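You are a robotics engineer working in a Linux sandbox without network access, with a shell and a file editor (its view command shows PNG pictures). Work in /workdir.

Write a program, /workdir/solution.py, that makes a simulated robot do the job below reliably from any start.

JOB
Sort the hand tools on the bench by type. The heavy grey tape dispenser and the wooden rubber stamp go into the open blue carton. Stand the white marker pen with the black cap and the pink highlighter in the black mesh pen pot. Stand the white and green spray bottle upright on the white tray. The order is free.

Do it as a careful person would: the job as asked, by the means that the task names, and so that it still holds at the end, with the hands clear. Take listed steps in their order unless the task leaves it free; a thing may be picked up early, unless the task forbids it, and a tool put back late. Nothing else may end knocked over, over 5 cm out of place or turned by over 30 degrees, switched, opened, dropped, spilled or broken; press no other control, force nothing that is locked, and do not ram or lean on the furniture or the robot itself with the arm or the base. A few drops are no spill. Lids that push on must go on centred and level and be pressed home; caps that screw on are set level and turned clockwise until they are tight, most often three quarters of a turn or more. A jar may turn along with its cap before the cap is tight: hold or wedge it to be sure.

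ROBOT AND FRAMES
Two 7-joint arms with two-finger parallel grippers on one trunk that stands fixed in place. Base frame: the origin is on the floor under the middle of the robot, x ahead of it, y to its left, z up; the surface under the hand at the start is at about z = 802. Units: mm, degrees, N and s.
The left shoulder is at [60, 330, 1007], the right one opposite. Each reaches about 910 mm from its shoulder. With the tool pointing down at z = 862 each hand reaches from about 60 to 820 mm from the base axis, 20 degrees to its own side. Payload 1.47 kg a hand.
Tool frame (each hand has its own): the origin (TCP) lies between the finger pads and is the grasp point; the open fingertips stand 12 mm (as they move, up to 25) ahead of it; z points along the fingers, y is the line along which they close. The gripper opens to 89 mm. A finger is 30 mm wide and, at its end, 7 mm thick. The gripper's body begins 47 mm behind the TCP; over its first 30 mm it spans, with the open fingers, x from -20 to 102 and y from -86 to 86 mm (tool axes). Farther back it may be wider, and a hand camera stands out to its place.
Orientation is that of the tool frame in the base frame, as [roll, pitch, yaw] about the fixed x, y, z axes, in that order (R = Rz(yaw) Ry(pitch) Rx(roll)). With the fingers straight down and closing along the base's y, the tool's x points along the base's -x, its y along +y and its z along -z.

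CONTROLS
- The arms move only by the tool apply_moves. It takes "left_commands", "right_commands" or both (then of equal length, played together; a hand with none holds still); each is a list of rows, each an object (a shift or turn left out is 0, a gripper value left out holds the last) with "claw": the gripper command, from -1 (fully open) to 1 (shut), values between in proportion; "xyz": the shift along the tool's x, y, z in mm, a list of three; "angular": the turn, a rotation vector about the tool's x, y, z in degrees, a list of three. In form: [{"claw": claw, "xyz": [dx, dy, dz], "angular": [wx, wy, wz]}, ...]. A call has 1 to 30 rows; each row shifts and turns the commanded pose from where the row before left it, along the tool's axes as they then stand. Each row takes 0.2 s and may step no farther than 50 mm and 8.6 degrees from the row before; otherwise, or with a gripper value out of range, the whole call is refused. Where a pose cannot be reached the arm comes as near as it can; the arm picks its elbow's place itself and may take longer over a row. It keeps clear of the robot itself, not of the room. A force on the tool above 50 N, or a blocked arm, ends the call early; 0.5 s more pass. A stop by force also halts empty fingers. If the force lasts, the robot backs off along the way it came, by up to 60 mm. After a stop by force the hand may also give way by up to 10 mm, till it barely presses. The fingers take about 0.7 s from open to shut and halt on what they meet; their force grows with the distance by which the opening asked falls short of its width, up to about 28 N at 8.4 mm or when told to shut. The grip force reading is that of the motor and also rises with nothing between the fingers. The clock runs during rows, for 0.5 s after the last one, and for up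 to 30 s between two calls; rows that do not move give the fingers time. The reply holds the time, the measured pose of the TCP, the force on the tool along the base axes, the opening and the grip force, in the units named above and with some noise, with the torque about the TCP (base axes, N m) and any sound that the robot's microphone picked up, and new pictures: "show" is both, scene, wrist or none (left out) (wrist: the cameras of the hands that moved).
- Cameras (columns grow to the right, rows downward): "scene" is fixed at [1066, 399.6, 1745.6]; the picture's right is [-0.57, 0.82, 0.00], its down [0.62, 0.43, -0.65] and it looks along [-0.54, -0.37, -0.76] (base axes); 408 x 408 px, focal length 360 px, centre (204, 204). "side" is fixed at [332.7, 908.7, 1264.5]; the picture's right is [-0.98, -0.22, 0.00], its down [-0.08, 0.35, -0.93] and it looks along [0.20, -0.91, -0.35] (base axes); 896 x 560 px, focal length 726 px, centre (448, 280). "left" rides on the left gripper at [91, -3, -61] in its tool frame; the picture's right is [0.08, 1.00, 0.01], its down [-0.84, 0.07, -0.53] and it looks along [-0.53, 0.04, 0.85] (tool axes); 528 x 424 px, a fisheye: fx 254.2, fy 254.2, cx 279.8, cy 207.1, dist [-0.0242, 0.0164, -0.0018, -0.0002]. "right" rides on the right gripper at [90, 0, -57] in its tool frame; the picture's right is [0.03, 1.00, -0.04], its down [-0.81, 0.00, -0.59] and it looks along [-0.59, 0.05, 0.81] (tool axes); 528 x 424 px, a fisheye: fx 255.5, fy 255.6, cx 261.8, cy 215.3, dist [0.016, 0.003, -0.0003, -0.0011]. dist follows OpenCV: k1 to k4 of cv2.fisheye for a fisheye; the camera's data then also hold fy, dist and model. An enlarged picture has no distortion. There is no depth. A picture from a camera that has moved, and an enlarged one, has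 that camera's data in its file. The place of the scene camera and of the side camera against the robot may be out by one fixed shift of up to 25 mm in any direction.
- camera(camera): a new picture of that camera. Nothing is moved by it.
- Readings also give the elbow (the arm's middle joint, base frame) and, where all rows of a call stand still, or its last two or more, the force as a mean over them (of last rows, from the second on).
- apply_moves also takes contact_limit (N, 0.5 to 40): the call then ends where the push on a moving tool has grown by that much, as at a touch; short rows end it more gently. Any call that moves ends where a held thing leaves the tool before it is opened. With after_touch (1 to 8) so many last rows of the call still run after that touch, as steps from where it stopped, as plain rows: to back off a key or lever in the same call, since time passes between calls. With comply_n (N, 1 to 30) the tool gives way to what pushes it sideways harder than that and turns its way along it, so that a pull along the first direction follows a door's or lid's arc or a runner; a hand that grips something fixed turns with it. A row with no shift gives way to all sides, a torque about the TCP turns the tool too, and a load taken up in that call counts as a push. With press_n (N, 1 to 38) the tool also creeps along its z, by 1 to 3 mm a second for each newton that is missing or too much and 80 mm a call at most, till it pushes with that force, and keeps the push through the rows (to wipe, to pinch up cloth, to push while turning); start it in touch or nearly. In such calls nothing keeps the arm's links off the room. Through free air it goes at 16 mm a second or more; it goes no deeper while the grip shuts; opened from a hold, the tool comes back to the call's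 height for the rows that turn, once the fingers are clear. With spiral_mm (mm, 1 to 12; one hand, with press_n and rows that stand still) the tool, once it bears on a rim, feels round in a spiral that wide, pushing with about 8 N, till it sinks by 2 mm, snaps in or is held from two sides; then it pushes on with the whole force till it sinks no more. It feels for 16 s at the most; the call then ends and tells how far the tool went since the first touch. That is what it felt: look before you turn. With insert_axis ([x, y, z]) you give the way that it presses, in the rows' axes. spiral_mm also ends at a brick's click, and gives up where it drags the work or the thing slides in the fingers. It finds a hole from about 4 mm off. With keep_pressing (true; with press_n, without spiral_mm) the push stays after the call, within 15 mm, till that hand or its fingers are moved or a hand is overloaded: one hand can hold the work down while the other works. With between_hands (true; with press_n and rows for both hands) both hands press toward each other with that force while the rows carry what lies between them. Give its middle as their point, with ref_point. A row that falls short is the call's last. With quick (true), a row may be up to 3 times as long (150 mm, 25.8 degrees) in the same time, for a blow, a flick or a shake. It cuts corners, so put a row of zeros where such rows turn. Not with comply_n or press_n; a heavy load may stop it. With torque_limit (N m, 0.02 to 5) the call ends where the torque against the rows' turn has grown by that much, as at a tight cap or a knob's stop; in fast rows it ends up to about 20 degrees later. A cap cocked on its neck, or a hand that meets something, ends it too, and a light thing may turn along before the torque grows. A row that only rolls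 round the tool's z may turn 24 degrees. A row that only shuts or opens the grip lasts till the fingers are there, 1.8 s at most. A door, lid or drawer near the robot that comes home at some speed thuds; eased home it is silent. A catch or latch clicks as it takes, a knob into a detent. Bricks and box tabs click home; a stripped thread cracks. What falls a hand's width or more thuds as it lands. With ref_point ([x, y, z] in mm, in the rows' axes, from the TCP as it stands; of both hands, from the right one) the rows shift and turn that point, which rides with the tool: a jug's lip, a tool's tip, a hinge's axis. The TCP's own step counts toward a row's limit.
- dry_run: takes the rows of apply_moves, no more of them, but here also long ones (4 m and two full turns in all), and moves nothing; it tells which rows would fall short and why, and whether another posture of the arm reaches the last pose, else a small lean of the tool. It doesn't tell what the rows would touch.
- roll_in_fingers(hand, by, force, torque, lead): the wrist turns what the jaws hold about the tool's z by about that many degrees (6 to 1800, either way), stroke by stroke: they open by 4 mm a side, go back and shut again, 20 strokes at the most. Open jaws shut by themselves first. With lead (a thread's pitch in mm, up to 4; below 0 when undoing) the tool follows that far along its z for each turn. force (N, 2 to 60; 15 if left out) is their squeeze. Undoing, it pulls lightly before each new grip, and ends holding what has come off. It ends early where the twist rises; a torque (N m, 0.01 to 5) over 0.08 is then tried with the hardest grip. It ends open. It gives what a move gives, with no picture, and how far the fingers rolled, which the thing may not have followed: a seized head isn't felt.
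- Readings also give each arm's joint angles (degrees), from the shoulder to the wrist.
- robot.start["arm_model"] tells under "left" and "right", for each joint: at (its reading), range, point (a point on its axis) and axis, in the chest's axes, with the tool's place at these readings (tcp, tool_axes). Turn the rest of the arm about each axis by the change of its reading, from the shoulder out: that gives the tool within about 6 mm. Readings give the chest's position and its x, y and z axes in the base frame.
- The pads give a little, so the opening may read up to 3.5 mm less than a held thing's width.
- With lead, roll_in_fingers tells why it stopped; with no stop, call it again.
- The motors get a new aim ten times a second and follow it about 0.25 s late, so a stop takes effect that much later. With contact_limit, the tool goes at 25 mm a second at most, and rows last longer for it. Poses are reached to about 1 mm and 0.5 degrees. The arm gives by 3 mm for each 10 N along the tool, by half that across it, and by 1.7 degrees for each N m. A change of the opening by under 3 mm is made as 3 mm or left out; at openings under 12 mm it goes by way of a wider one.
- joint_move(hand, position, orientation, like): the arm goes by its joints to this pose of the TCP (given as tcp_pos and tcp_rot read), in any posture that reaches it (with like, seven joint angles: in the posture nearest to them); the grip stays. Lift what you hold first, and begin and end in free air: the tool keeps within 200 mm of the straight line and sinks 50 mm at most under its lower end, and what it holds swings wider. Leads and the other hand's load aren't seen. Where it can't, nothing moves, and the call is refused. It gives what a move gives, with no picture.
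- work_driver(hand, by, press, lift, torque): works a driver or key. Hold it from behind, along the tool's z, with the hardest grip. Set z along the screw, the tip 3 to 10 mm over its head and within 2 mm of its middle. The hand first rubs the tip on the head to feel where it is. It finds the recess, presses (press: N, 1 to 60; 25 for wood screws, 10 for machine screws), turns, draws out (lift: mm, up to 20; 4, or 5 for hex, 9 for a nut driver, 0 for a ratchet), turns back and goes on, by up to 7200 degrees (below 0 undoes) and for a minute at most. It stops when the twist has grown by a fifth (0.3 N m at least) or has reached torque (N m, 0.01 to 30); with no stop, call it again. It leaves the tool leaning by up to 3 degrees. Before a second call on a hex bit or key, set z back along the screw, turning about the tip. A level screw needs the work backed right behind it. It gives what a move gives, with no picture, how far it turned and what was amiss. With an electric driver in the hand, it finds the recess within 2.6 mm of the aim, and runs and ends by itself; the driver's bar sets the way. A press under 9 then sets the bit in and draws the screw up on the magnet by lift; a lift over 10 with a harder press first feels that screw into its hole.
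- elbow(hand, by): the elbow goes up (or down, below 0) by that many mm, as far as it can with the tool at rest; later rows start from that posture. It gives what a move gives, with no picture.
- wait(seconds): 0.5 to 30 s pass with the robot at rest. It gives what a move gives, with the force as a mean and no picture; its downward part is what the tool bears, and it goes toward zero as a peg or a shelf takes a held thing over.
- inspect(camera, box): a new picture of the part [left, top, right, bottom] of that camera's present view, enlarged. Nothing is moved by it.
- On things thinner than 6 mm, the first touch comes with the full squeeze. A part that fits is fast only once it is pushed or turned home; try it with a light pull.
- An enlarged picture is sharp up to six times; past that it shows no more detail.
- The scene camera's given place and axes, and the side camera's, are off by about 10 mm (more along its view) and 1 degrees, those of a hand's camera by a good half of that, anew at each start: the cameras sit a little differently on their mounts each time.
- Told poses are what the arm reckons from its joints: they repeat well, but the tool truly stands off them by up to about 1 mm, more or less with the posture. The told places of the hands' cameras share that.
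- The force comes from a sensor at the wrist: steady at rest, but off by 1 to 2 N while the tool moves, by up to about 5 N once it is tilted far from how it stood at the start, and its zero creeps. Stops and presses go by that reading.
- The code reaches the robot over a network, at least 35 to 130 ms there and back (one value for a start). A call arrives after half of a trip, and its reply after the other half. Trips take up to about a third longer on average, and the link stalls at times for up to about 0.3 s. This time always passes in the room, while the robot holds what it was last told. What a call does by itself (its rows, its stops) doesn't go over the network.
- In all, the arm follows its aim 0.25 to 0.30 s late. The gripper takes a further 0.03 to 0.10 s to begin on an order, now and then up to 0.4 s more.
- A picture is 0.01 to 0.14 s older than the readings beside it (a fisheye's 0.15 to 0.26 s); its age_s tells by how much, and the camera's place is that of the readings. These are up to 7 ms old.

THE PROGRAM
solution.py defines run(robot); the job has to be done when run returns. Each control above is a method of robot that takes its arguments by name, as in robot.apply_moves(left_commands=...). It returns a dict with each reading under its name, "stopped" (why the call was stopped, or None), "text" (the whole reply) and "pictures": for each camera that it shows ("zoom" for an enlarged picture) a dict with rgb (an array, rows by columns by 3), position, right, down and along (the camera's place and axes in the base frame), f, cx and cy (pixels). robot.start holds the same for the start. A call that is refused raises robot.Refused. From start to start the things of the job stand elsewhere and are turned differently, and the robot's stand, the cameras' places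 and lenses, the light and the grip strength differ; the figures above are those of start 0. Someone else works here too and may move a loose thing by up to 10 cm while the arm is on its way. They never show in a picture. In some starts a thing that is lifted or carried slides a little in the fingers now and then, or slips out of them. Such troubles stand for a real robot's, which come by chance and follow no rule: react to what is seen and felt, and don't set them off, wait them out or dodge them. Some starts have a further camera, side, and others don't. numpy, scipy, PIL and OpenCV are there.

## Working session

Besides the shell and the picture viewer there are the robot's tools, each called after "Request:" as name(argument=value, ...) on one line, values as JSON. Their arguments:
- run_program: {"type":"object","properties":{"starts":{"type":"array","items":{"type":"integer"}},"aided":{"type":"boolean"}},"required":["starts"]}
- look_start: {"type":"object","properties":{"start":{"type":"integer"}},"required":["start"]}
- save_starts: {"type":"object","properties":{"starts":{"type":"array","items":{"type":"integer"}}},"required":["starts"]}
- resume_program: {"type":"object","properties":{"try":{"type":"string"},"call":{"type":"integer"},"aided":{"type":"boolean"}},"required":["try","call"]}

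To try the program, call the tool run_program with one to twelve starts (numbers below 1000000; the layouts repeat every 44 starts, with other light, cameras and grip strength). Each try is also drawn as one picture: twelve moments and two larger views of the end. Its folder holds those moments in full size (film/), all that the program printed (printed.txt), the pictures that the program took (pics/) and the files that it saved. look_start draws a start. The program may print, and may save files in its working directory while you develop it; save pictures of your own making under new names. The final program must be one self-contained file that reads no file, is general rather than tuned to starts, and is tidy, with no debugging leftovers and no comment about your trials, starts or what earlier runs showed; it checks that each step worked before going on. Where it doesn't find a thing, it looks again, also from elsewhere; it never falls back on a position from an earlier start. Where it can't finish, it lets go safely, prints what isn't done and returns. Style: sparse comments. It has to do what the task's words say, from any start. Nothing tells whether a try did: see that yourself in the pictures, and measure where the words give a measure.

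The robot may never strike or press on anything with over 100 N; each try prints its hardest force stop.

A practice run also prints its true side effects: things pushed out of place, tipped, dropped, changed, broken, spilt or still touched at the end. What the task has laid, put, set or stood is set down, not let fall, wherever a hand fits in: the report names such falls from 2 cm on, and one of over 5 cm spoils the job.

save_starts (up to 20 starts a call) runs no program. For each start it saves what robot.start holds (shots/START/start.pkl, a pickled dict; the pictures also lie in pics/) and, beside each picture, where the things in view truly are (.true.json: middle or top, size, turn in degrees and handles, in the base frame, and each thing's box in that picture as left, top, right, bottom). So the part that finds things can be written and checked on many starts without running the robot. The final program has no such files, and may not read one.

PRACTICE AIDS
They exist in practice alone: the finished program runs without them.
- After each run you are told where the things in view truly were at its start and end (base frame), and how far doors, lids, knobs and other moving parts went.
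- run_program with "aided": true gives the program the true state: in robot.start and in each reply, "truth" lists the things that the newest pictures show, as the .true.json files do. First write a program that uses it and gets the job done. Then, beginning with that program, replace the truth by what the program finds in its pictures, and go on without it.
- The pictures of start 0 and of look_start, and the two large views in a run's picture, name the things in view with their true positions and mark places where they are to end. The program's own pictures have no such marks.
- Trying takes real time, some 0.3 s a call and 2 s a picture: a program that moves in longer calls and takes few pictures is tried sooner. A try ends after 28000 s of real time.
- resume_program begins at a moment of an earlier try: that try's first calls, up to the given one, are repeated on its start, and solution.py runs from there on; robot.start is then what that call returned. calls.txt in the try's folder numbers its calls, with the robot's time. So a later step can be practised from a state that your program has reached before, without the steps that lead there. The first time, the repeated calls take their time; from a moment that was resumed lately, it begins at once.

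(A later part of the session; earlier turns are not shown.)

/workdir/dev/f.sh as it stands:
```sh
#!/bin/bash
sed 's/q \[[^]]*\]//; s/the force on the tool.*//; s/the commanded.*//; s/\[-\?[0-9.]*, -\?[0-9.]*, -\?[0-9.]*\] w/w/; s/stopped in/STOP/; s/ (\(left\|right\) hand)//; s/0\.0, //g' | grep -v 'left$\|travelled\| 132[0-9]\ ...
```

View /workdir/dev/a.png

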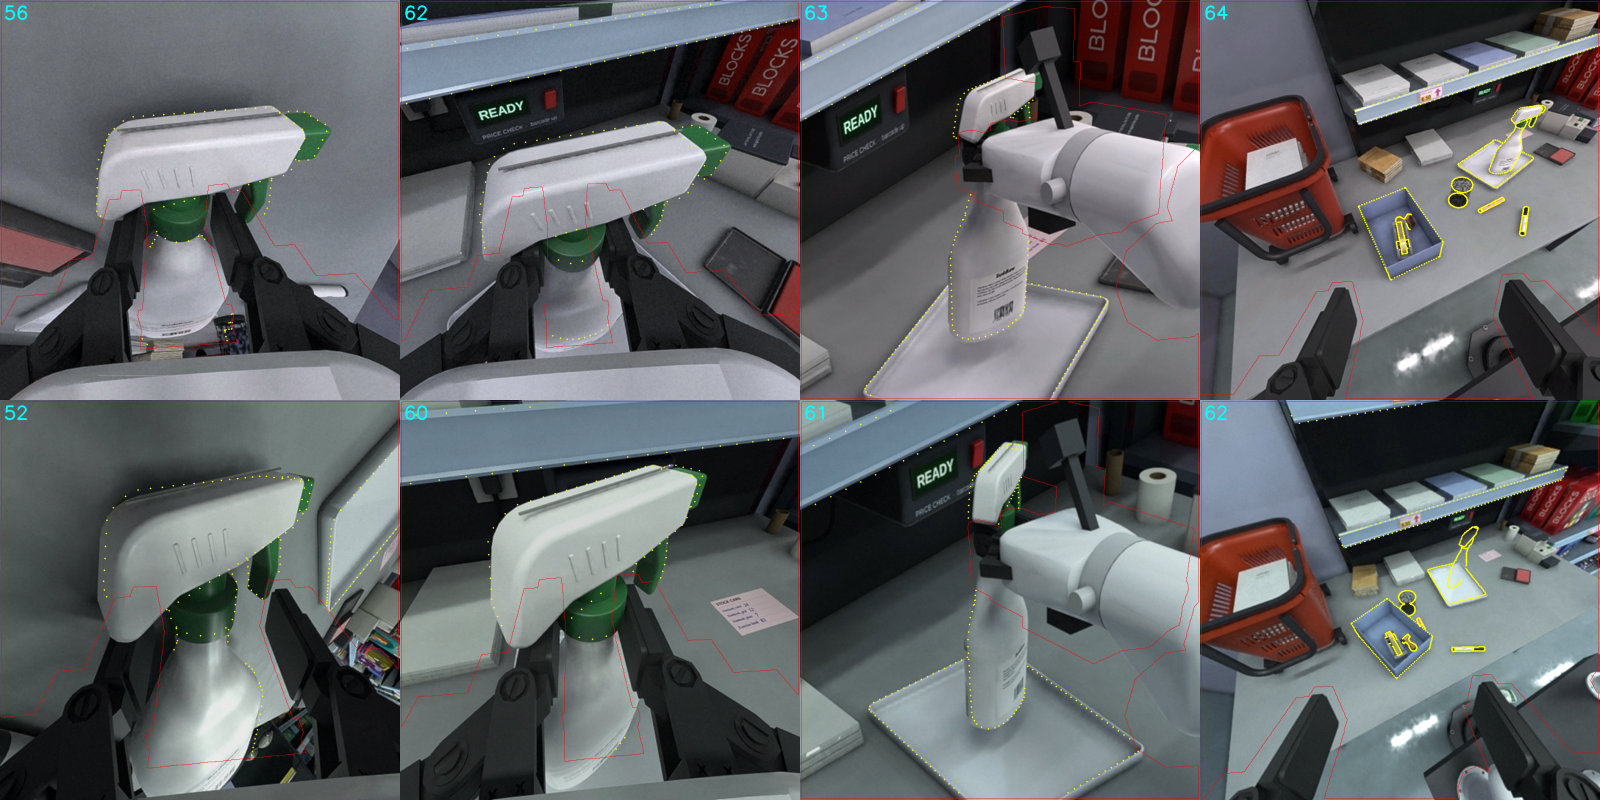

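```bash
cd /workdir/dev; grep -B3 'track tray True \[0.37' ../runs/022_start181/log.txt | grep view; grep -B2 'TRACK spray bottle True \[0.3, ' ../runs/022_start181/log.txt | grep view; grep -A62 'DROP spray' ../runs/022_start182/log.txt | ./f.sh | grep -v view | head -34
```

```text
   view 28 left
   view 29 right
   view 64 right
   view 65 left
PRINT DROP spray bottle 13 height 22.99
 > r 144.20 apply 7 [ 707.2 -286.4 1057.3] F [ 0.8 -0.8 2.5] w 25.30 27.90 
PRINT Trying again: drop did not happen
 hold [0.04, 0.16] moved 0.00 rot [ 0. -0. -0.] err [17.2 10. 20.7] yaw -2 ttilt 25
 > r 150.20 apply 19 [ 722. -54.8 1102.4] F [ 0.3 -0.4 -5.7] w 24.00 27.90 
 hold [0.04, 0.15] moved 0.00 rot [-0. 0. 0.] err [ 6. 10.2 24.7] yaw -0 ttilt 8
 TRACK tray True [0.33, 0.73] moved 98.42 err [ 1.4 2.2 -0.1] yaw -0 ttilt 0
 > r 156.20 apply 7 [ 773.4 -84.7 1104.3] F [ 0. 0.1 -8. ] w 24.00 27.90 
 hold [0.04, 0.16] moved 0.00 rot [-0. 0. -0.] err [ 8.8 4.2 25. ] yaw 0 ttilt 10
 TRACK tray True [0.76] moved 0.48 err [1.2 2.4 0.2] yaw -0 ttilt 0
 > r 161.90 apply 5 9.10 [ 774.5 -86.2 1089.1] F [ 0.8 0.4 -4.5] w 24.00 27.90 STOP row 4: 
 > r 163.30 wait 0 [ 774.6 -86.1 1089.1] F [ 0.4 0.1 -5.7] w 24.00 27.90 
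PRINT Trying again: the spray bottle did not come to rest where it should
 hold [0.04, 0.08] moved 0.00 rot [-0. 0. 0.] err [ 8.2 4.2 25.2] yaw 1 ttilt 10
 > r 168.30 apply 5 [ 761.6 -43.3 1103.3] F [ 0. -0.1 -8. ] w 24.00 27.90 
 hold [0.04, 0.12] moved 0.00 rot [-0. -0. 0.] err [ 7.7 3.8 25.1] yaw 1 ttilt 10
 TRACK tray True [0.7] moved 0.46 err [1. 2.3 0.3] yaw -0 ttilt 0
 > r 173.80 apply 5 9.10 [ 760.6 -42.8 1089.6] F [ 0.6 0.2 -4.8] w 24.00 28.10 STOP row 4: 
 > r 175.10 wait 0 [ 760.7 -42.9 1089.6] F [ 0.2 0.1 -5.6] w 24.00 27.90 
PRINT Trying again: the spray bottle did not come to rest where it should
 hold [0.04, 0.15] moved 0.00 rot [-0. 0. 0.] err [ 8. 3.5 24.9] yaw 1 ttilt 9
 > r 184.80 apply 30 [ 578.4 -426.9 1095.3] F [ 0.5 0.2 -0.3] w 25.50 27.50 
 > r 185.80 apply 14 [ 560.4 -463.3 1092.7] F [-0.2 0.3 -0.5] w 0.00 22.40 STOP row 3: the held thing left the tool; 
 > r 187.20 wait 0 [ 560.5 -463.7 1092.9] F [0. 0.1 0.1] w 0.00 22.50 
PRINT Setback: the spray bottle slipped out of the fingers
 > r 192.20 apply 8 5 [ 560.9 -463.5 1172.8] F [-0.1 0.1 0. ] w 16.10 0.10 
 track tray False [0.17] moved 0.00 err [165. 214.3 -1.7] yaw -16 ttilt None
 track spray bottle True [0.02, 0.11, 0.3, 0.13, 0.19, 0.17, 0.39, 0.21, 0.2, 0.22, 0.52] moved 255.40 err [ 7.5 -2. -2.4] yaw 1 t
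 TRACK tray False [0.03, 0.13] moved 0.00 err [165. 214.3 -1.7] yaw -16 ttilt None
```

```bash
cd /workdir/dev; ls; cat build.sh; wc -l src/*; cat src/f_job*
```

```text
a.png
b.png
base0.py
build.sh
c1.py
c2.py
c3.py
c4.py
c5.py
c6.py
c7.py
c8.py
e1.py
ed.py
f.sh
hv.py
lg.sh
m1.py
o1.txt
o2.txt
p1.py
p2.py
p3.py
p4.py
p5.py
p6.py
p7.py
p8.py
pv.py
q1.py
sc0.png
sc1.png
sc2.png
sh.py
shelves.pkl
src
src_v1
src_v2
src_v3
t.py
t1.py
t2.py
t3.py
t4.py
tail.py
tr.py
v5.pkl
vw.py
w10.pkl
w24.pkl
w25.pkl
w9.pkl
x1.py
x2.py
x3.py
x4.py
z1.py
z2.py
z3.py
z4.py
#!/bin/bash
cd /workdir/dev; cat src/*.py "$@" > ../solution.py; python -m py_compile ../solution.py && wc -l ../solution.py; rm -rf ../__pycache__
  188 src/a_geometry.py
  178 src/b_shapes.py
  301 src/c_vision.py
  124 src/c_zscene.py
  167 src/d_arm.py
  329 src/e_plan.py
  345 src/f_job.py
 1632 total
# ---------------------------------------------------------------- the job

MOST_TRIES = 7
EASY_POSTURE = [0, -55, 0, 122, 0, 60, 0]
SURVEY = ((400, 150, 1300, -30, 52), (430, 300, 1330, -10, 75), (360, 400, 1300, 15, 42))
SECOND_SURVEY = ((520, 120, 1260, -15, 25), (480, 480, 1290, -40, 35), (330, 250, 1250, 25, 20))


class Job:
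    def __init__(self, robot):
        self.robot, self.scene = robot, Scene()
        self.arms = {name: Arm(robot.start, name) for name in ("left", "right")}
        self.planner = Planner(self.arms, self.scene)
        self.tries = dict.fromkeys(self.scene.things, 0)

    def read(self, reply):
        for arm in self.arms.values():
            arm.read(reply)
            if arm.held:
                arm.held.pose = arm.tool @ arm.hold
        return reply["stopped"]

    def play(self, arm, rows, **options):
        for first in range(0, len(rows), 30):
            stopped = self.read(self.robot.apply_moves(**{arm.name + "_commands": rows[first:first + 30]}, **options))
            if stopped and arm.held:
                self.read(self.robot.wait(seconds=0.8))
            if arm.held and arm.opening < 6:
                thing = self.let_go(arm, dropped=True)
                raise Setback(f"the {thing.name} slipped out of the fingers")
            if stopped:
                return stopped
        return None

    def let_go(self, arm, dropped=False):
        thing, arm.held = arm.held, None
        thing.pose, thing.lost, thing.dropped = self.scene.settled(thing), True, dropped
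        return thing

    def move(self, arm, frames, stride=45, **options):
        if max(part.max() for part in apart(arm.tool, np.array(frames))) < 0.7:
            return
        stopped = self.play(arm, arm.rows(frames, stride), **options)
        distance, angle = apart(arm.tool, frames[-1])
        if stopped or distance > 8 or angle > 4:
            raise Setback(f"the {arm.name} hand did not get there ({stopped or 'out of reach'})")

    def touch(self, arm, depth, force):
        """Sink slowly until something pushes back; tells whether it did."""
        return bool(self.play(arm, arm.rows([shift(z=-depth) @ arm.tool], 1.2), contact_limit=force))

    def open(self, arm, opening):
        self.play(arm, [{"claw": 1 - 2 * opening / FULL_OPENING}, {}])

    def travel(self, arm, route):
        for leg in route.legs[:3]:
            self.move(arm, leg, (15 if arm.load > 3 else 25) if arm.held else 45)

    def swing(self, arm, goal):
        angles = Rotation.from_matrix(goal[:3, :3]).as_euler("xyz", degrees=True)
        self.read(self.robot.joint_move(hand=arm.name, position=origin(goal).tolist(), orientation=angles.tolist(),
                                        like=EASY_POSTURE))

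    def go(self, arm, goal):
        """Take the empty hand to a pose high over the bench."""
        route = self.planner.free_route(arm, goal[None])
        if route:
            self.travel(arm, route)
        else:
            self.play(arm, arm.rows([raised(arm.tool, self.scene.level + 380)], 30), contact_limit=10)
            self.swing(arm, goal)

    def rest(self, arm, target=None):
        self.go(arm, arm.perch(target))
        if arm.opening < FULL_OPENING - 5:
            self.open(arm, FULL_OPENING)

    def look(self, arm, target=None, radius=170):
        box = arm.window(target, radius)
        picture = self.robot.inspect(camera=arm.name, box=box)["pictures"]["zoom"]
        other = self.arms[arm.other]
        balls = np.vstack([each.link_balls(each.joints) for each in (arm, other)])
        view = View(picture, arm.name, arm.outlines(camera=False) + other.outlines(camera=True), balls)
        view.mount(arm.correction)
        if arm.grey is not None:
            view.balance(arm.grey)
        return view

    def watch(self, arm, target=None, radius=170):
        """A view from each hand, once this one has settled."""
        self.play(arm, [{}])
        return [self.look(each, target, radius) for each in (arm, self.arms[arm.other])]

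    def tour(self, stations):
        views = []
        for arm in self.arms.values():
            for x, y, z, azimuth, tilt in stations:
                self.go(arm, tool_pose((x, y * arm.side, z), azimuth * arm.side, tilt))
                self.play(arm, [{}])
                views.append(self.look(arm))
            self.rest(arm)
        return views + self.watch(arm)

    def survey(self):
        """Calibrate the hand cameras and find everything."""
        for arm in sorted(self.arms.values(), key=lambda each: -each.side * each.tool[1, 3]):
            self.go(arm, pose(arm.tool[:3, :3], (300, 250 * arm.side, 1290)))
        views = self.watch(arm)
        self.rest(self.arms["right"])
        views += self.tour(SURVEY)
        corrections = calibrate(views)
        for arm in self.arms.values():
            own = [view for view in views if view.hand == arm.name]
            arm.correction = corrections[arm.name]
            arm.grey = bench_grey(own, lattice(range(450, 1000, 20), range(-500, 700, 20), BENCH_HEIGHT))
            for view in own:
                view.mount(arm.correction)
                view.balance(arm.grey)
        for thing in self.scene.things:
            self.scene.find(thing, views)
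        self.scene.map_bench(views)

    def glance(self, arm, target, radius):
        """Views of a place from a clear spot above it; none if the arm can't get to one."""
        route, views = self.planner.vantage(arm, target), []
        if route:
            self.travel(arm, route)
            views = self.watch(arm, target, radius)
            self.rest(arm, target)
        return views

    def outlooks(self, thing):
        """Sets of views for finding a thing: of where it was, from above that place, and from all round."""
        if thing.pose is not None and thing is not self.scene.shelf:
            target = thing.centre()
            yield self.watch(self.arms["left"], target, 300)
            for arm in sorted(self.arms.values(), key=lambda each: norm(each.shoulder - target)):
                yield self.glance(arm, target, 350)
        yield self.tour(SECOND_SURVEY)
        yield self.tour(SURVEY)

    def seek(self, thing):
        for views in filter(None, self.outlooks(thing)):
            if thing.pose is not None and self.scene.track(thing, views) or self.scene.find(thing, views):
                return
        self.tries[thing] += 3
        print(f"The {thing.name} was not found.")

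    def refresh(self, views, but=None):
        """Follow the loose things that these views show."""
        skipped = [but] + [arm.held for arm in self.arms.values()]
        for thing in self.scene.known(self.scene.shelf):
            if thing not in skipped:
                self.scene.track(thing, views, 10)

    def confirm(self, arm, thing, views):
        """Make sure where a thing is; if this arm hides it, the other one looks from elsewhere."""
        if not (self.scene.track(thing, views)
                or self.scene.track(thing, self.glance(self.arms[arm.other], thing.centre(), 220))):
            raise Setback(f"the {thing.name} is not to be seen")

    def reach_for(self, pick):
        """Bring the open fingers around the thing, following it if it is moved."""
        arm, thing = pick.arm, pick.thing
        for _ in range(5):
            planned = thing.pose
            self.open(arm, pick.opening)
            self.travel(arm, pick.route)
            views = self.watch(arm, thing.centre())
            self.refresh(views, thing)
            self.confirm(arm, thing, views)
            if thing.moved(planned) < 8:
                goal, seen = thing.pose @ inv(planned) @ pick.route.goal, thing.pose
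                entry = goal @ inv(pick.route.goal) @ pick.route.entry
                self.move(arm, [entry])
                self.move(arm, [shift(z=6) @ goal], 15, contact_limit=6)
                if self.scene.track(thing, self.watch(arm, thing.centre())) is not False and thing.moved(seen) < 6:
                    return pick, goal
                self.move(arm, [entry], 15)
            pick = self.planner.best_pick([arm], thing, pick.places)
            if not pick:
                break
        raise Setback(f"the {thing.name} is not where the hand went for it")

    def grasp(self, pick, goal):
        arm, thing = pick.arm, pick.thing
        if lowest_tip(goal, pick.grip.width) > thing.foot() + 5:
            self.move(arm, [goal], 3, contact_limit=6)
        elif self.touch(arm, 14, 3):
            self.move(arm, [shift(z=3.5) @ arm.tool], 3)
        self.play(arm, [{}, {}])
        unloaded = arm.force[2]
        self.open(arm, 0)
        if not -7 < arm.opening - pick.grip.width < 7:
            raise Setback(f"the fingers missed the {thing.name}")
        hold = inv(arm.tool) @ thing.pose
        arm.held, arm.hold = thing, shift(y=-carry(hold, np.array([pick.grip.point]))[0, 1]) @ hold
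        self.move(arm, pick.hoist @ arm.tool, 8, contact_limit=20)
        self.play(arm, [{}, {}])
        arm.load = max(unloaded - arm.force[2], 0)

    def check_hold(self, arm, views):
        """See how the thing sits in the fingers now."""
        thing, others = arm.held, self.scene.known(arm.held)
        pads = arm.tool @ shift(z=fingertip(arm.opening) - 10)
        frame, score = best_fit(thing, [thing.pose], views, others, IN_HAND, pads)
        if score < SURE:
            x, z, angle = grid(range(-20, 21, 4), range(-12, 21, 4), range(-60, 61, 3))
            frames = pads @ shift(x, 0, z) @ turn(Y, angle) @ inv(pads) @ thing.pose
            other = best_fit(thing, best_guesses(thing, frames, views, 3), views, others, IN_HAND, pads)
            frame, score = other if other[1] > score + 0.1 else (frame, score)
        if score > FOUND:
            thing.pose, arm.hold = frame, inv(arm.tool) @ frame

    def bring(self, arm, places):
        """Carry the held thing to just over its place; returns the tool pose that sets it down."""
        thing, holder = arm.held, self.scene.homes[arm.held]
        homeward = places == self.planner.home_places
        for tolerance in range(6, 17, 2):
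            routes = self.planner.put_routes(arm, arm.tool, arm.joints, thing, arm.hold, arm.opening, places(thing))
            route = next(routes, None)
            if not route:
                break
            hold, stood = arm.hold, holder.pose
            self.travel(arm, route)
            views = self.watch(arm, (thing.centre() + thing.centre(route.goal @ hold)) / 2, 200)
            self.check_hold(arm, views)
            self.refresh(views, holder if homeward else None)
            if homeward:
                self.confirm(arm, holder, views)
            if max(thing.moved(arm.tool @ hold), holder.moved(stood)) < tolerance:
                slide = thing.centre(arm.tool @ hold) - thing.centre() + (origin(holder.pose) - origin(stood)) * (1 - Z)
                return pose(position=slide) @ route.goal
        raise Setback(f"no way to put the {thing.name} down")

    def set_down(self, arm, goal):
        above = raised(goal, arm.tool[2, 3])
        self.move(arm, [above], 10)
        blocked = self.play(arm, arm.rows([shift(z=10) @ goal], 15), contact_limit=5 + arm.load / 2)
        leeway = 30 if self.scene.homes[arm.held] is self.scene.pot else 14
        if blocked and arm.tool[2, 3] > goal[2, 3] + leeway or not self.touch(arm, 35, 2.5 + arm.load):
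            self.move(arm, [above], 15)
            raise Setback(f"the {arm.held.name} did not come to rest where it should")
        self.move(arm, [shift(z=1.5) @ arm.tool], 2)
        self.let_go(arm)
        self.draw_back(arm)

    def draw_back(self, arm):
        self.open(arm, release_opening(arm.opening))
        self.move(arm, [self.planner.way_out(arm)], 15, contact_limit=5)

    def deliver(self, arm, choices):
        """Set the held thing down at the first kind of place that works out."""
        for places in choices:
            try:
                self.check_hold(arm, self.watch(arm, arm.held.centre()))
                return self.set_down(arm, self.bring(arm, places))
            except Setback as setback:
                if not arm.held:
                    raise
                print("Trying again:", setback)
                self.planner.variety += 0.5
        raise Setback(f"no place to put the {arm.held.name}")

    def choose(self, waiting):
        """The easiest pick that takes a thing home or, failing that, to a handier place on the bench."""
        delays = {thing: 6 * (first in waiting) for thing, first in self.scene.better_after.items()}
        delays[self.scene.bottle] = 4
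        handicaps = {thing: delays.get(thing, 0) + self.tries[thing] for thing in waiting}
        for places in (self.planner.home_places, self.planner.bench_places):
            best, least = None, np.inf
            for thing in sorted(waiting, key=handicaps.get):
                if least > handicaps[thing] + 1.2:
                    self.planner.variety = 0.3 * self.tries[thing]
                    pick = self.planner.best_pick(self.arms.values(), thing, places)
                    if pick and pick.cost + handicaps[thing] < least:
                        best, least = pick, pick.cost + handicaps[thing]
            if best:
                return best
        for thing in waiting:
            self.tries[thing] += 1
        raise Setback("no way to take what is left")

    def transfer(self, pick):
        arm, thing = pick.arm, pick.thing
        self.planner.variety = 0.3 * self.tries[thing]
        self.tries[thing] += 1
        with suppress(self.robot.Refused):
            self.rest(self.arms[arm.other], (thing.centre() + self.scene.homes[thing].centre()) / 2)
        self.grasp(*self.reach_for(pick))
        self.deliver(arm, [pick.places] * 3 + [self.planner.bench_places] * 2)
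        views = self.watch(arm, thing.centre())
        self.scene.track(thing, views)
        self.refresh(views)
        self.rest(arm)

    def recover(self):
        """Lower and free whatever is still held, bring the hands clear and untwist the arms."""
        for arm in sorted(self.arms.values(), key=lambda each: each.tool[2, 3]):
            with suppress(Setback, self.robot.Refused):
                if arm.held:
                    depth = arm.held.foot() - self.scene.level + 10
                    self.play(arm, arm.rows([shift(z=-depth) @ arm.tool], 3), contact_limit=4 + arm.load)
                    self.let_go(arm)
                if clearance(carry_balls(arm.tool, hand_balls(arm.opening)), self.scene.known()) < 25:
                    self.draw_back(arm)
            with suppress(Setback, self.robot.Refused):
                self.rest(arm)
                if abs(arm.joints - EASY_POSTURE).max() > 110:
                    self.swing(arm, arm.perch())

    def undone(self):
        """What is not at home, or fell there where a hand could have set it down."""
        return [thing for thing, home in self.scene.homes.items()
                if thing.lost or not self.scene.at_home(thing) or thing.dropped and home is not self.scene.pot]

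    def step(self):
        """Look things over and move one of them; False once nothing is left to try."""
        if self.arms["left"].grey is None:
            self.survey()
        self.refresh(self.watch(self.arms["left"]))
        for thing in self.scene.things:
            while thing.lost and self.tries[thing] < MOST_TRIES:
                self.seek(thing)
        waiting = [thing for thing in self.undone()
                   if self.tries[thing] < MOST_TRIES and not (thing.lost or self.scene.homes[thing].lost)]
        if waiting:
            self.transfer(self.choose(waiting))
        return bool(waiting)

    def work(self):
        for _ in range(MOST_TRIES * len(self.scene.homes)):
            try:
                if not self.step():
                    break
            except (Setback, self.robot.Refused) as setback:
                print("Setback:", setback)
                self.recover()


def run(robot):
    job = Job(robot)
    job.work()
    for thing in job.undone():
        print(f"Not done: the {thing.name} is not known to be set down in its place ({job.scene.homes[thing].name}).")
```

```bash
cd /workdir/dev; cat src/e_plan*
```

```text
# ---------------------------------------------------------------- planning

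LEG_SAMPLES = (6, 22, 3, 6)

# Rows of the lift above a route's lower end, the bend to the side, the added height at its end,
# and the share of the way by which that height is reached.
DETOURS = np.array([(lift, 0, 0, 1) for lift in (0, 20, 60, 120, 160, 220, 320)]
                   + [(5, bend, 0, 0.7) for bend in (-240, -160, -80, 80, 160, 240)]
                   + [(0, 0, 0, climb) for climb in (0.75, 0.55, 0.35)]
                   + [(0, 0, 40, 0.7), (20, 0, 120, 0.8), (20, -120, 50, 0.7), (20, 120, 50, 0.7)])


@dataclass
class Route:
    """Four legs of tool poses: up, across, down to the entry, and in to the goal."""
    cost: float
    legs: list
    joints: np.ndarray
    choice: int

    @property
    def entry(self):
        return self.legs[2][-1]

    @property
    def goal(self):
        return self.legs[3][-1]


@dataclass
class Pick:
    cost: float
    arm: Arm
    grip: Grip
    opening: float
    route: Route
    thing: Thing
    places: Callable
    hoist: np.ndarray


def clearance(balls, things):
    """The least gap, up to 40 mm, between each set of balls and the things."""
    sets = balls.reshape(-1, *balls.shape[-2:])
    centres, radii = sets[..., :3], sets[..., 3]
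    middle = centres.mean(1)
    extent = (norm(centres - middle[:, None], axis=2) + radii).max(1)
    gap = np.full(len(sets), 40.0)
    for thing in things:
        back = inv(thing.pose)
        for block in thing.blocks:
            near = (block.distance(carry(back, middle)) < extent + gap) & (gap > -8)
            distance = block.distance(carry(back, centres[near].reshape(-1, 3))).reshape(radii[near].shape)
            gap[near] = np.minimum(gap[near], (distance - radii[near]).min(1))
    return gap.reshape(balls.shape[:-2])


def tightness(gap, ample, least):
    return np.where(gap < least, np.inf, 2.5 * ramp(gap, ample, least) ** 2)


def line(a, b, count):
    return blend(a[:, None], b[:, None], np.arange(1, count + 1) / count)


def sweep(a, b, long_way, bend, climb, count):
    """Like line, but bent aside, climbing early, and turning about the vertical by the short way or the long one."""
    change = b[:, :3, :3] @ a[:, :3, :3].swapaxes(1, 2)
    spin = np.degrees(np.arctan2(change[:, 1, 0] - change[:, 0, 1], change[:, 0, 0] + change[:, 1, 1]))
    spin -= 360 * np.sign(spin) * long_way
    share = np.arange(1, count + 1) / count
    frames = line(a, pose((turn(Z, -spin) @ b)[:, :3, :3], origin(b)), count)
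    turned = turn(Z, spin[:, None] * share) @ frames
    aside = np.outer(bend, np.sin(np.pi * share))[..., None] * unit(np.cross(origin(b) - origin(a), Z))[:, None]
    early = (ramp(share, 0, climb[:, None]) - share)[..., None] * (origin(b - a) * Z)[:, None]
    return pose(turned[..., :3, :3], origin(frames) + aside + early), abs(spin)


def raised(frames, height):
    return shift(z=(height - frames[..., 2, 3]).clip(0)) @ frames


def varied(frames, costs, count):
    """Indices of cheap poses that differ from each other."""
    costs, chosen = costs.copy(), []
    while len(chosen) < count and np.isfinite(costs).any():
        chosen.append(costs.argmin())
        change = frames - frames[chosen[-1]]
        costs += 1.5 * ramp(norm(origin(change), axis=1) / 80 + norm(change[:, :3, :3], axis=(1, 2)), 1, 0)
        costs[chosen[-1]] = np.inf
    return np.array(chosen, int)


class Planner:
    """Chooses grasps, places and the ways between them, among the things as last seen."""

    def __init__(self, arms, scene):
        self.arms, self.scene = arms, scene
        self.random, self.variety = np.random.default_rng(0), 0

    def whim(self, options):
        """Small random costs, so that a step that failed is tried in another way."""
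        return self.variety * self.random.random(len(options))

    def headroom(self, tools):
        """The height of the hand's body over the bench."""
        corners = np.vstack([block.corners for block in hand_blocks(FULL_OPENING)[:4]])
        return (tools[..., 2, :3] @ corners.T).min(-1) + tools[..., 2, 3] - self.scene.level

    def pose_costs(self, arm, goals, entries):
        return (arm.awkwardness(goals) + arm.awkwardness(entries)) / 2 + tightness(self.headroom(goals), 35, 10)

    def routes(self, arm, tool, joints, goals, entries, costs, balls, held=None):
        """Feasible routes from a pose to some of the goals, cheapest first."""
        things = self.scene.known(held)
        order, totals = np.argsort(costs)[:np.isfinite(costs).sum()], np.full(len(costs), np.inf)
        for first in range(0, len(order), 300):
            some = order[first:first + 300]
            if (totals < costs[some[0]] - 0.3).sum() > 20:
                break
            some = some[clearance(carry_balls(goals[some], balls), things) > 1]
            if len(some):
                gap = clearance(carry_balls(line(entries[some], goals[some], 4), balls), things).min(1)
                totals[some] = costs[some] + tightness(gap, 14, 1)
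        chosen = varied(goals, totals, 12)
        if not len(chosen):
            return
        choice, variant, long_way = grid(chosen, range(len(DETOURS)), (0, 1))
        lift, bend, crest, climb = DETOURS[variant].T
        start, entry = np.broadcast_to(tool, (len(choice), 4, 4)), entries[choice]
        height = np.minimum(tool[2, 3], entry[:, 2, 3]) + lift
        up, over = raised(start, height), shift(z=crest) @ raised(entry, height)
        across, spin = sweep(up, over, long_way, bend, climb, LEG_SAMPLES[1])
        legs = [line(start, up, LEG_SAMPLES[0]), across, line(over, entry, LEG_SAMPLES[2]),
                line(entry, goals[choice], LEG_SAMPLES[3])]
        paths = np.concatenate(legs, 1)
        track, strain = arm.follow(joints, paths)
        care = 8 if held is self.scene.bottle else 3 if held else 1
        effort = (care * (lift + 1.5 * crest + 30 * (1 - climb)) + spin + 2 * abs(bend)) / 500
        queue = [(cost, False, i) for i, cost in enumerate(totals[choice] + strain + effort) if np.isfinite(cost)]
        heapq.heapify(queue)
        served = set()
        while queue:
            cost, checked, i = heapq.heappop(queue)
            if choice[i] in served or np.isinf(cost):
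                continue
            if checked:
                served.add(choice[i])
                yield Route(cost, [leg[i] for leg in legs], track[i, -1], choice[i])
            else:
                heapq.heappush(queue, (cost + self.risk(arm, tool, paths[i], track[i], balls, held), True, i))

    def risk(self, arm, tool, path, track, balls, held):
        """The cost of passing close to things or the bench; loads go low and stay over the bench."""
        things, flight = self.scene.known(held), slice(LEG_SAMPLES[0], sum(LEG_SAMPLES[:2]) + 1)
        hand = carry_balls(np.concatenate([[tool], path[:-LEG_SAMPLES[3]]]), balls)
        gap = clearance(hand, things)
        height = (hand[flight, :, 2] - hand[flight, :, 3]).min() - self.scene.level - 10
        margin = min(1, norm(hand[flight, :, :3] - hand[flight.start, :, :3], axis=2).max() / 150)
        free = min(gap[flight].min(), height)
        if gap.min() < min(1, gap[0] - 2) or free < 8 * margin:
            return np.inf
        cost = self.arm_risk(arm, path, track, balls, things)
        if held:
            free = min(gap[flight].min(), height + 15)
            inland = 0.5 * (hand[:, :, 2].min(1) - self.scene.level) + 50
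            cost += 4 * (~self.scene.on_bench(hand[:, -1, :3], inland)).mean()
        return cost + tightness(free, 2 + 30 * margin, 8 * margin)

    def arm_risk(self, arm, path, track, balls, things):
        """The cost of coming close to the other arm, and of the links' coming close to anything."""
        links = arm.link_balls(track)
        other = self.arms[arm.other].balls()
        own = np.concatenate([links, carry_balls(path, balls[::4])], 1)[::2].reshape(-1, 4)
        between = (cdist(own[:, :3], other[:, :3]) - own[:, 3:] - other[:, 3]).min()
        return (tightness(between, 60, 10) + tightness(clearance(links, things).min(), 30, 3)
                + tightness((links[:, :8, 2] - links[:, :8, 3]).min() - self.scene.level, 40, 15))

    def free_route(self, arm, goals, costs=0):
        """A route for the empty hand to one of the poses, or None."""
        costs, balls = costs + np.zeros(len(goals)), hand_balls(arm.opening)
        return next(self.routes(arm, arm.tool, arm.joints, goals, goals, costs, balls), None)

    def vantage(self, arm, target):
        """A route to where the hand's camera looks down on a point, past the other arm, or None."""
        azimuth, tilt, distance = grid(range(-120, 121, 30), range(10, 80, 15), (300, 400, 500))
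        goals = tool_pose(target, azimuth, tilt) @ shift(z=-distance)
        sights, other = unit(origin(goals @ arm.camera) - target), self.arms[arm.other].balls()
        past = (norm(np.cross(sights[:, None], other[:, :3] - target), axis=2) - other[:, 3]).min(1)
        costs = tilt / 40 + distance / 300 + 4 * ramp(past, 50, -30)
        return self.free_route(arm, goals, costs + arm.awkwardness(goals) + self.whim(goals))

    def way_out(self, arm):
        """The end of the clearest short way out from among the things."""
        ways = unit(Z - np.outer((0, 0.3, 0.6, 1), Z + arm.tool[:3, 2]))
        ends = pose(position=80 * ways) @ arm.tool
        paths = line(np.broadcast_to(arm.tool, ends.shape), ends, 10)
        track, strain = arm.follow(arm.joints, paths)
        balls = np.concatenate([carry_balls(paths, hand_balls(arm.opening)), arm.link_balls(track)], 2)
        gap = clearance(balls, self.scene.known())
        return ends[(gap.min(1) + gap.mean(1) / 10 - strain.clip(None, 6)).argmax()]

    def hoists(self, arm, route, thing, width):
        """Ways to lift a thing as motions in the base frame, each with its cost and last joint angles."""
        if thing is not self.scene.bottle or thing.pose[2, 2] > 0.9:
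            return [(0, shift(z=[25]), route.joints)]
        # A fallen bottle is raised with its base on the bench, as the pads can't bear its weight sideways.
        axis, share, things = thing.pose[:3, 2], np.linspace(0, 1, 20), self.scene.known(thing)
        hinge = unit(np.cross(axis, Z))
        spin, pace, drag, aside = grid(range(-135, 136, 45), (1, 2), (-60, 25, 110, 200), (-110, 0, 110))
        bases = origin(thing.pose) + share[:, None] * (np.outer(drag, axis) + np.outer(aside, hinge))[:, None]
        turns = turn(Z, spin[:, None] * share ** pace[:, None]) @ turn(hinge, share * np.degrees(np.arccos(axis[2])))
        ground = self.scene.ground(bases.reshape(-1, 3)).reshape(-1, len(share))
        frames = pose((turns @ thing.pose)[..., :3, :3], bases)
        frames = thing.resting(frames, thing.foot() + share * (ground + 3 - thing.foot()))
        motions = np.concatenate([frames, shift(z=22) @ frames[:, -1:]], 1) @ inv(thing.pose)
        paths = motions @ route.goal
        tracks, costs = arm.follow(route.joints, paths)
        costs += abs(spin) / 100 / pace + (abs(aside) + abs(drag - 70)) / 200
        costs[~self.scene.on_bench(bases[:, -1], 20)] = np.inf
        balls = np.vstack([hand_balls(width), carry_balls(inv(route.goal) @ thing.pose, thing.balls())])
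        ways = []
        for i in np.argsort(costs)[:np.isfinite(costs).sum()]:
            gap = clearance(carry_balls(paths[i], balls), things)
            cost = costs[i] + tightness(gap.min(), 20, min(1, gap[0] - 4))
            cost += self.arm_risk(arm, paths[i], tracks[i], balls, things) if np.isfinite(cost) else 0
            if np.isfinite(cost):
                ways.append((cost, motions[i, 1:], tracks[i, -1]))
            if len(ways) == 10:
                break
        return sorted(ways, key=lambda way: way[0])[:3]

    def grasps(self, thing, frame, grip):
        """Tool poses for a grip on a thing in a pose, and their costs."""
        axis, point = frame[:3, :3] @ grip.axis, carry(frame, np.array([grip.point]))[0]
        upright = abs(axis[2]) > 0.7
        if grip.round and upright:
            azimuths, rolls = np.arange(0, 360, 15), 0
        else:
            azimuths = heading(axis) + np.array([0, 180]) + (0 if grip.round else 90)
            rolls = np.unique([-grip.roll, 0, grip.roll])
        azimuth, tilt, roll = grid(azimuths, np.arange(-grip.tilt, grip.tilt + 1, 10), rolls)
        tools = tool_pose(point, azimuth, tilt) @ turn(X, roll) @ shift(z=grip.depth - fingertip(grip.width))
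        short = (thing.foot(frame) + 1 - lowest_tip(tools, grip.width)).clip(0)
        tools[:, :3, 3] += short[:, None] * (Z + unit(tools[:, :3, 2].round(3) * [1, 1, 0]))
        costs = grip.cost + 0.3 * (tilt / grip.tilt) ** 2 + abs(roll) / 50
        return tools, costs + (np.inf if upright and not grip.round else 0)

    def home_places(self, thing):
        """Poses of a thing in its holder, their costs and the height to come in from."""
        scene, holder = self.scene, self.scene.homes[thing]
        if holder is scene.pot:
            spots = np.vstack([[(0, 0, 0)], oval(12, 12, 0, 6), oval(22, 22, 0, 12)])
            # The first pen should lean aside and leave room for the second.
            stances = turn(Y, [90, -90, 78, -78, 102, -102])
            stance_costs = np.array([1, 1, 0, 0, 0, 0]) * (0.1 if scene.contents(holder) else 1)
        else:
            spots = lattice(np.arange(-105, 106, 15), np.arange(-105, 106, 15), 0)
            stances = np.array(thing.rests if holder is scene.carton else thing.rests[:1])
            stance_costs = 3 * (1 - stances[:, 2, 2])
        spot, yaw, stance = grid(range(len(spots)), np.arange(0, 360, 15), range(len(stances)))
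        frames = holder.pose @ pose(position=spots[spot]) @ turn(Z, yaw) @ stances[stance]
        frames = thing.resting(frames, scene.level + FLOOR)
        gap = clearance(carry_balls(frames, thing.balls()), scene.known(thing))
        keep = (gap > 1) & holder.holds(thing.centre(frames), 10)
        costs = stance_costs[stance] + holder.centring * (norm(spots[spot], axis=1) / 100) ** 2
        costs += 0.4 * tightness(gap, 25, 1)
        inside = holder.holds(thing.centre()[None], 10)[0] and thing.foot() < scene.level + 60
        return frames[keep], costs[keep], 45 if inside else holder.entry

    def bench_places(self, thing):
        """Like home_places, but on the bare bench, where the thing is well placed for a new grasp."""
        frames = (pose(position=self.scene.bare)[:, None] @ turn(Z, np.arange(0, 360, 30))).reshape(-1, 4, 4)
        frames = thing.resting(frames, self.scene.level)
        tools, costs = self.grasps(thing, np.eye(4), thing.grips[0])
        home, goals, easiest = self.home_places(thing), frames[:, None] @ tools, np.full(len(frames), 8.0)
        for arm in self.arms.values():
            total = costs + self.onward(arm, tools, home) + self.pose_costs(arm, goals, goals @ shift(z=-80))
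            easiest = np.minimum(easiest, total.min(1))
        gap = clearance(carry_balls(frames, thing.balls() + [0, 0, 0, 45]), self.scene.known(thing))
        return frames, easiest + tightness(gap, 40, -5), 35

    def onward(self, arm, holds, places):
        """For tool poses in a thing's frame, the least that putting it down could cost."""
        frames, costs, height = places
        entries = shift(z=height) @ frames
        totals = (costs + self.pose_costs(arm, frames @ hold, entries @ hold) for hold in holds)
        return np.array([total.min(initial=np.inf) for total in totals])

    def put_routes(self, arm, tool, joints, thing, hold, width, places):
        frames, costs, height = places
        goals = frames @ inv(hold)
        entries = shift(z=height) @ goals
        costs = costs + self.pose_costs(arm, goals, entries) + self.whim(goals)
        balls = np.vstack([hand_balls(release_opening(width)), carry_balls(hold, thing.balls())])
        return self.routes(arm, tool, joints, goals, entries, costs, balls, thing)

    def picks(self, arm, thing, grip, slack, places):
        """Ways to a grip, ordered by their cost plus the least that putting down could cost."""
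        tools, costs = self.grasps(thing, thing.pose, grip)
        entries = tools @ shift(z=-80)
        costs = costs + self.pose_costs(arm, tools, entries) + self.whim(tools) + ramp(slack, 28, 12)
        costs[clearance(carry_balls(tools, hand_balls(grip.width + 12)), [thing]) < 0] = np.inf
        onward, usable = np.zeros(len(tools)), np.isfinite(costs)
        onward[usable] = self.onward(arm, inv(thing.pose) @ tools[usable], places)
        opening = min(grip.width + slack, FULL_OPENING)
        for route in self.routes(arm, arm.tool, arm.joints, tools, entries, costs + onward, hand_balls(opening)):
            yield route.cost, route.cost - onward[route.choice], arm, grip, opening, route

    def best_pick(self, arms, thing, places):
        """The cheapest pick from which one of the places can be reached, or None."""
        best, least, targets = None, np.inf, places(thing)
        for slack in (28, 12):
            options = [self.picks(arm, thing, grip, slack, targets) for arm in arms for grip in thing.grips]
            options = heapq.merge(*options, key=lambda option: option[0])
            for number, (bound, cost, arm, grip, opening, route) in enumerate(options):
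                if bound > least - 0.15 * number:
                    break
                for strain, hoist, joints in self.hoists(arm, route, thing, grip.width):
                    tool, hold = hoist[-1] @ route.goal, inv(route.goal) @ thing.pose
                    put = next(self.put_routes(arm, tool, joints, thing, hold, grip.width, targets), None)
                    if put and cost + strain + put.cost < least:
                        least = cost + strain + put.cost
                        best = Pick(least, arm, grip, opening, route, thing, places, hoist)
            if least < 5:
                break
        return best
```

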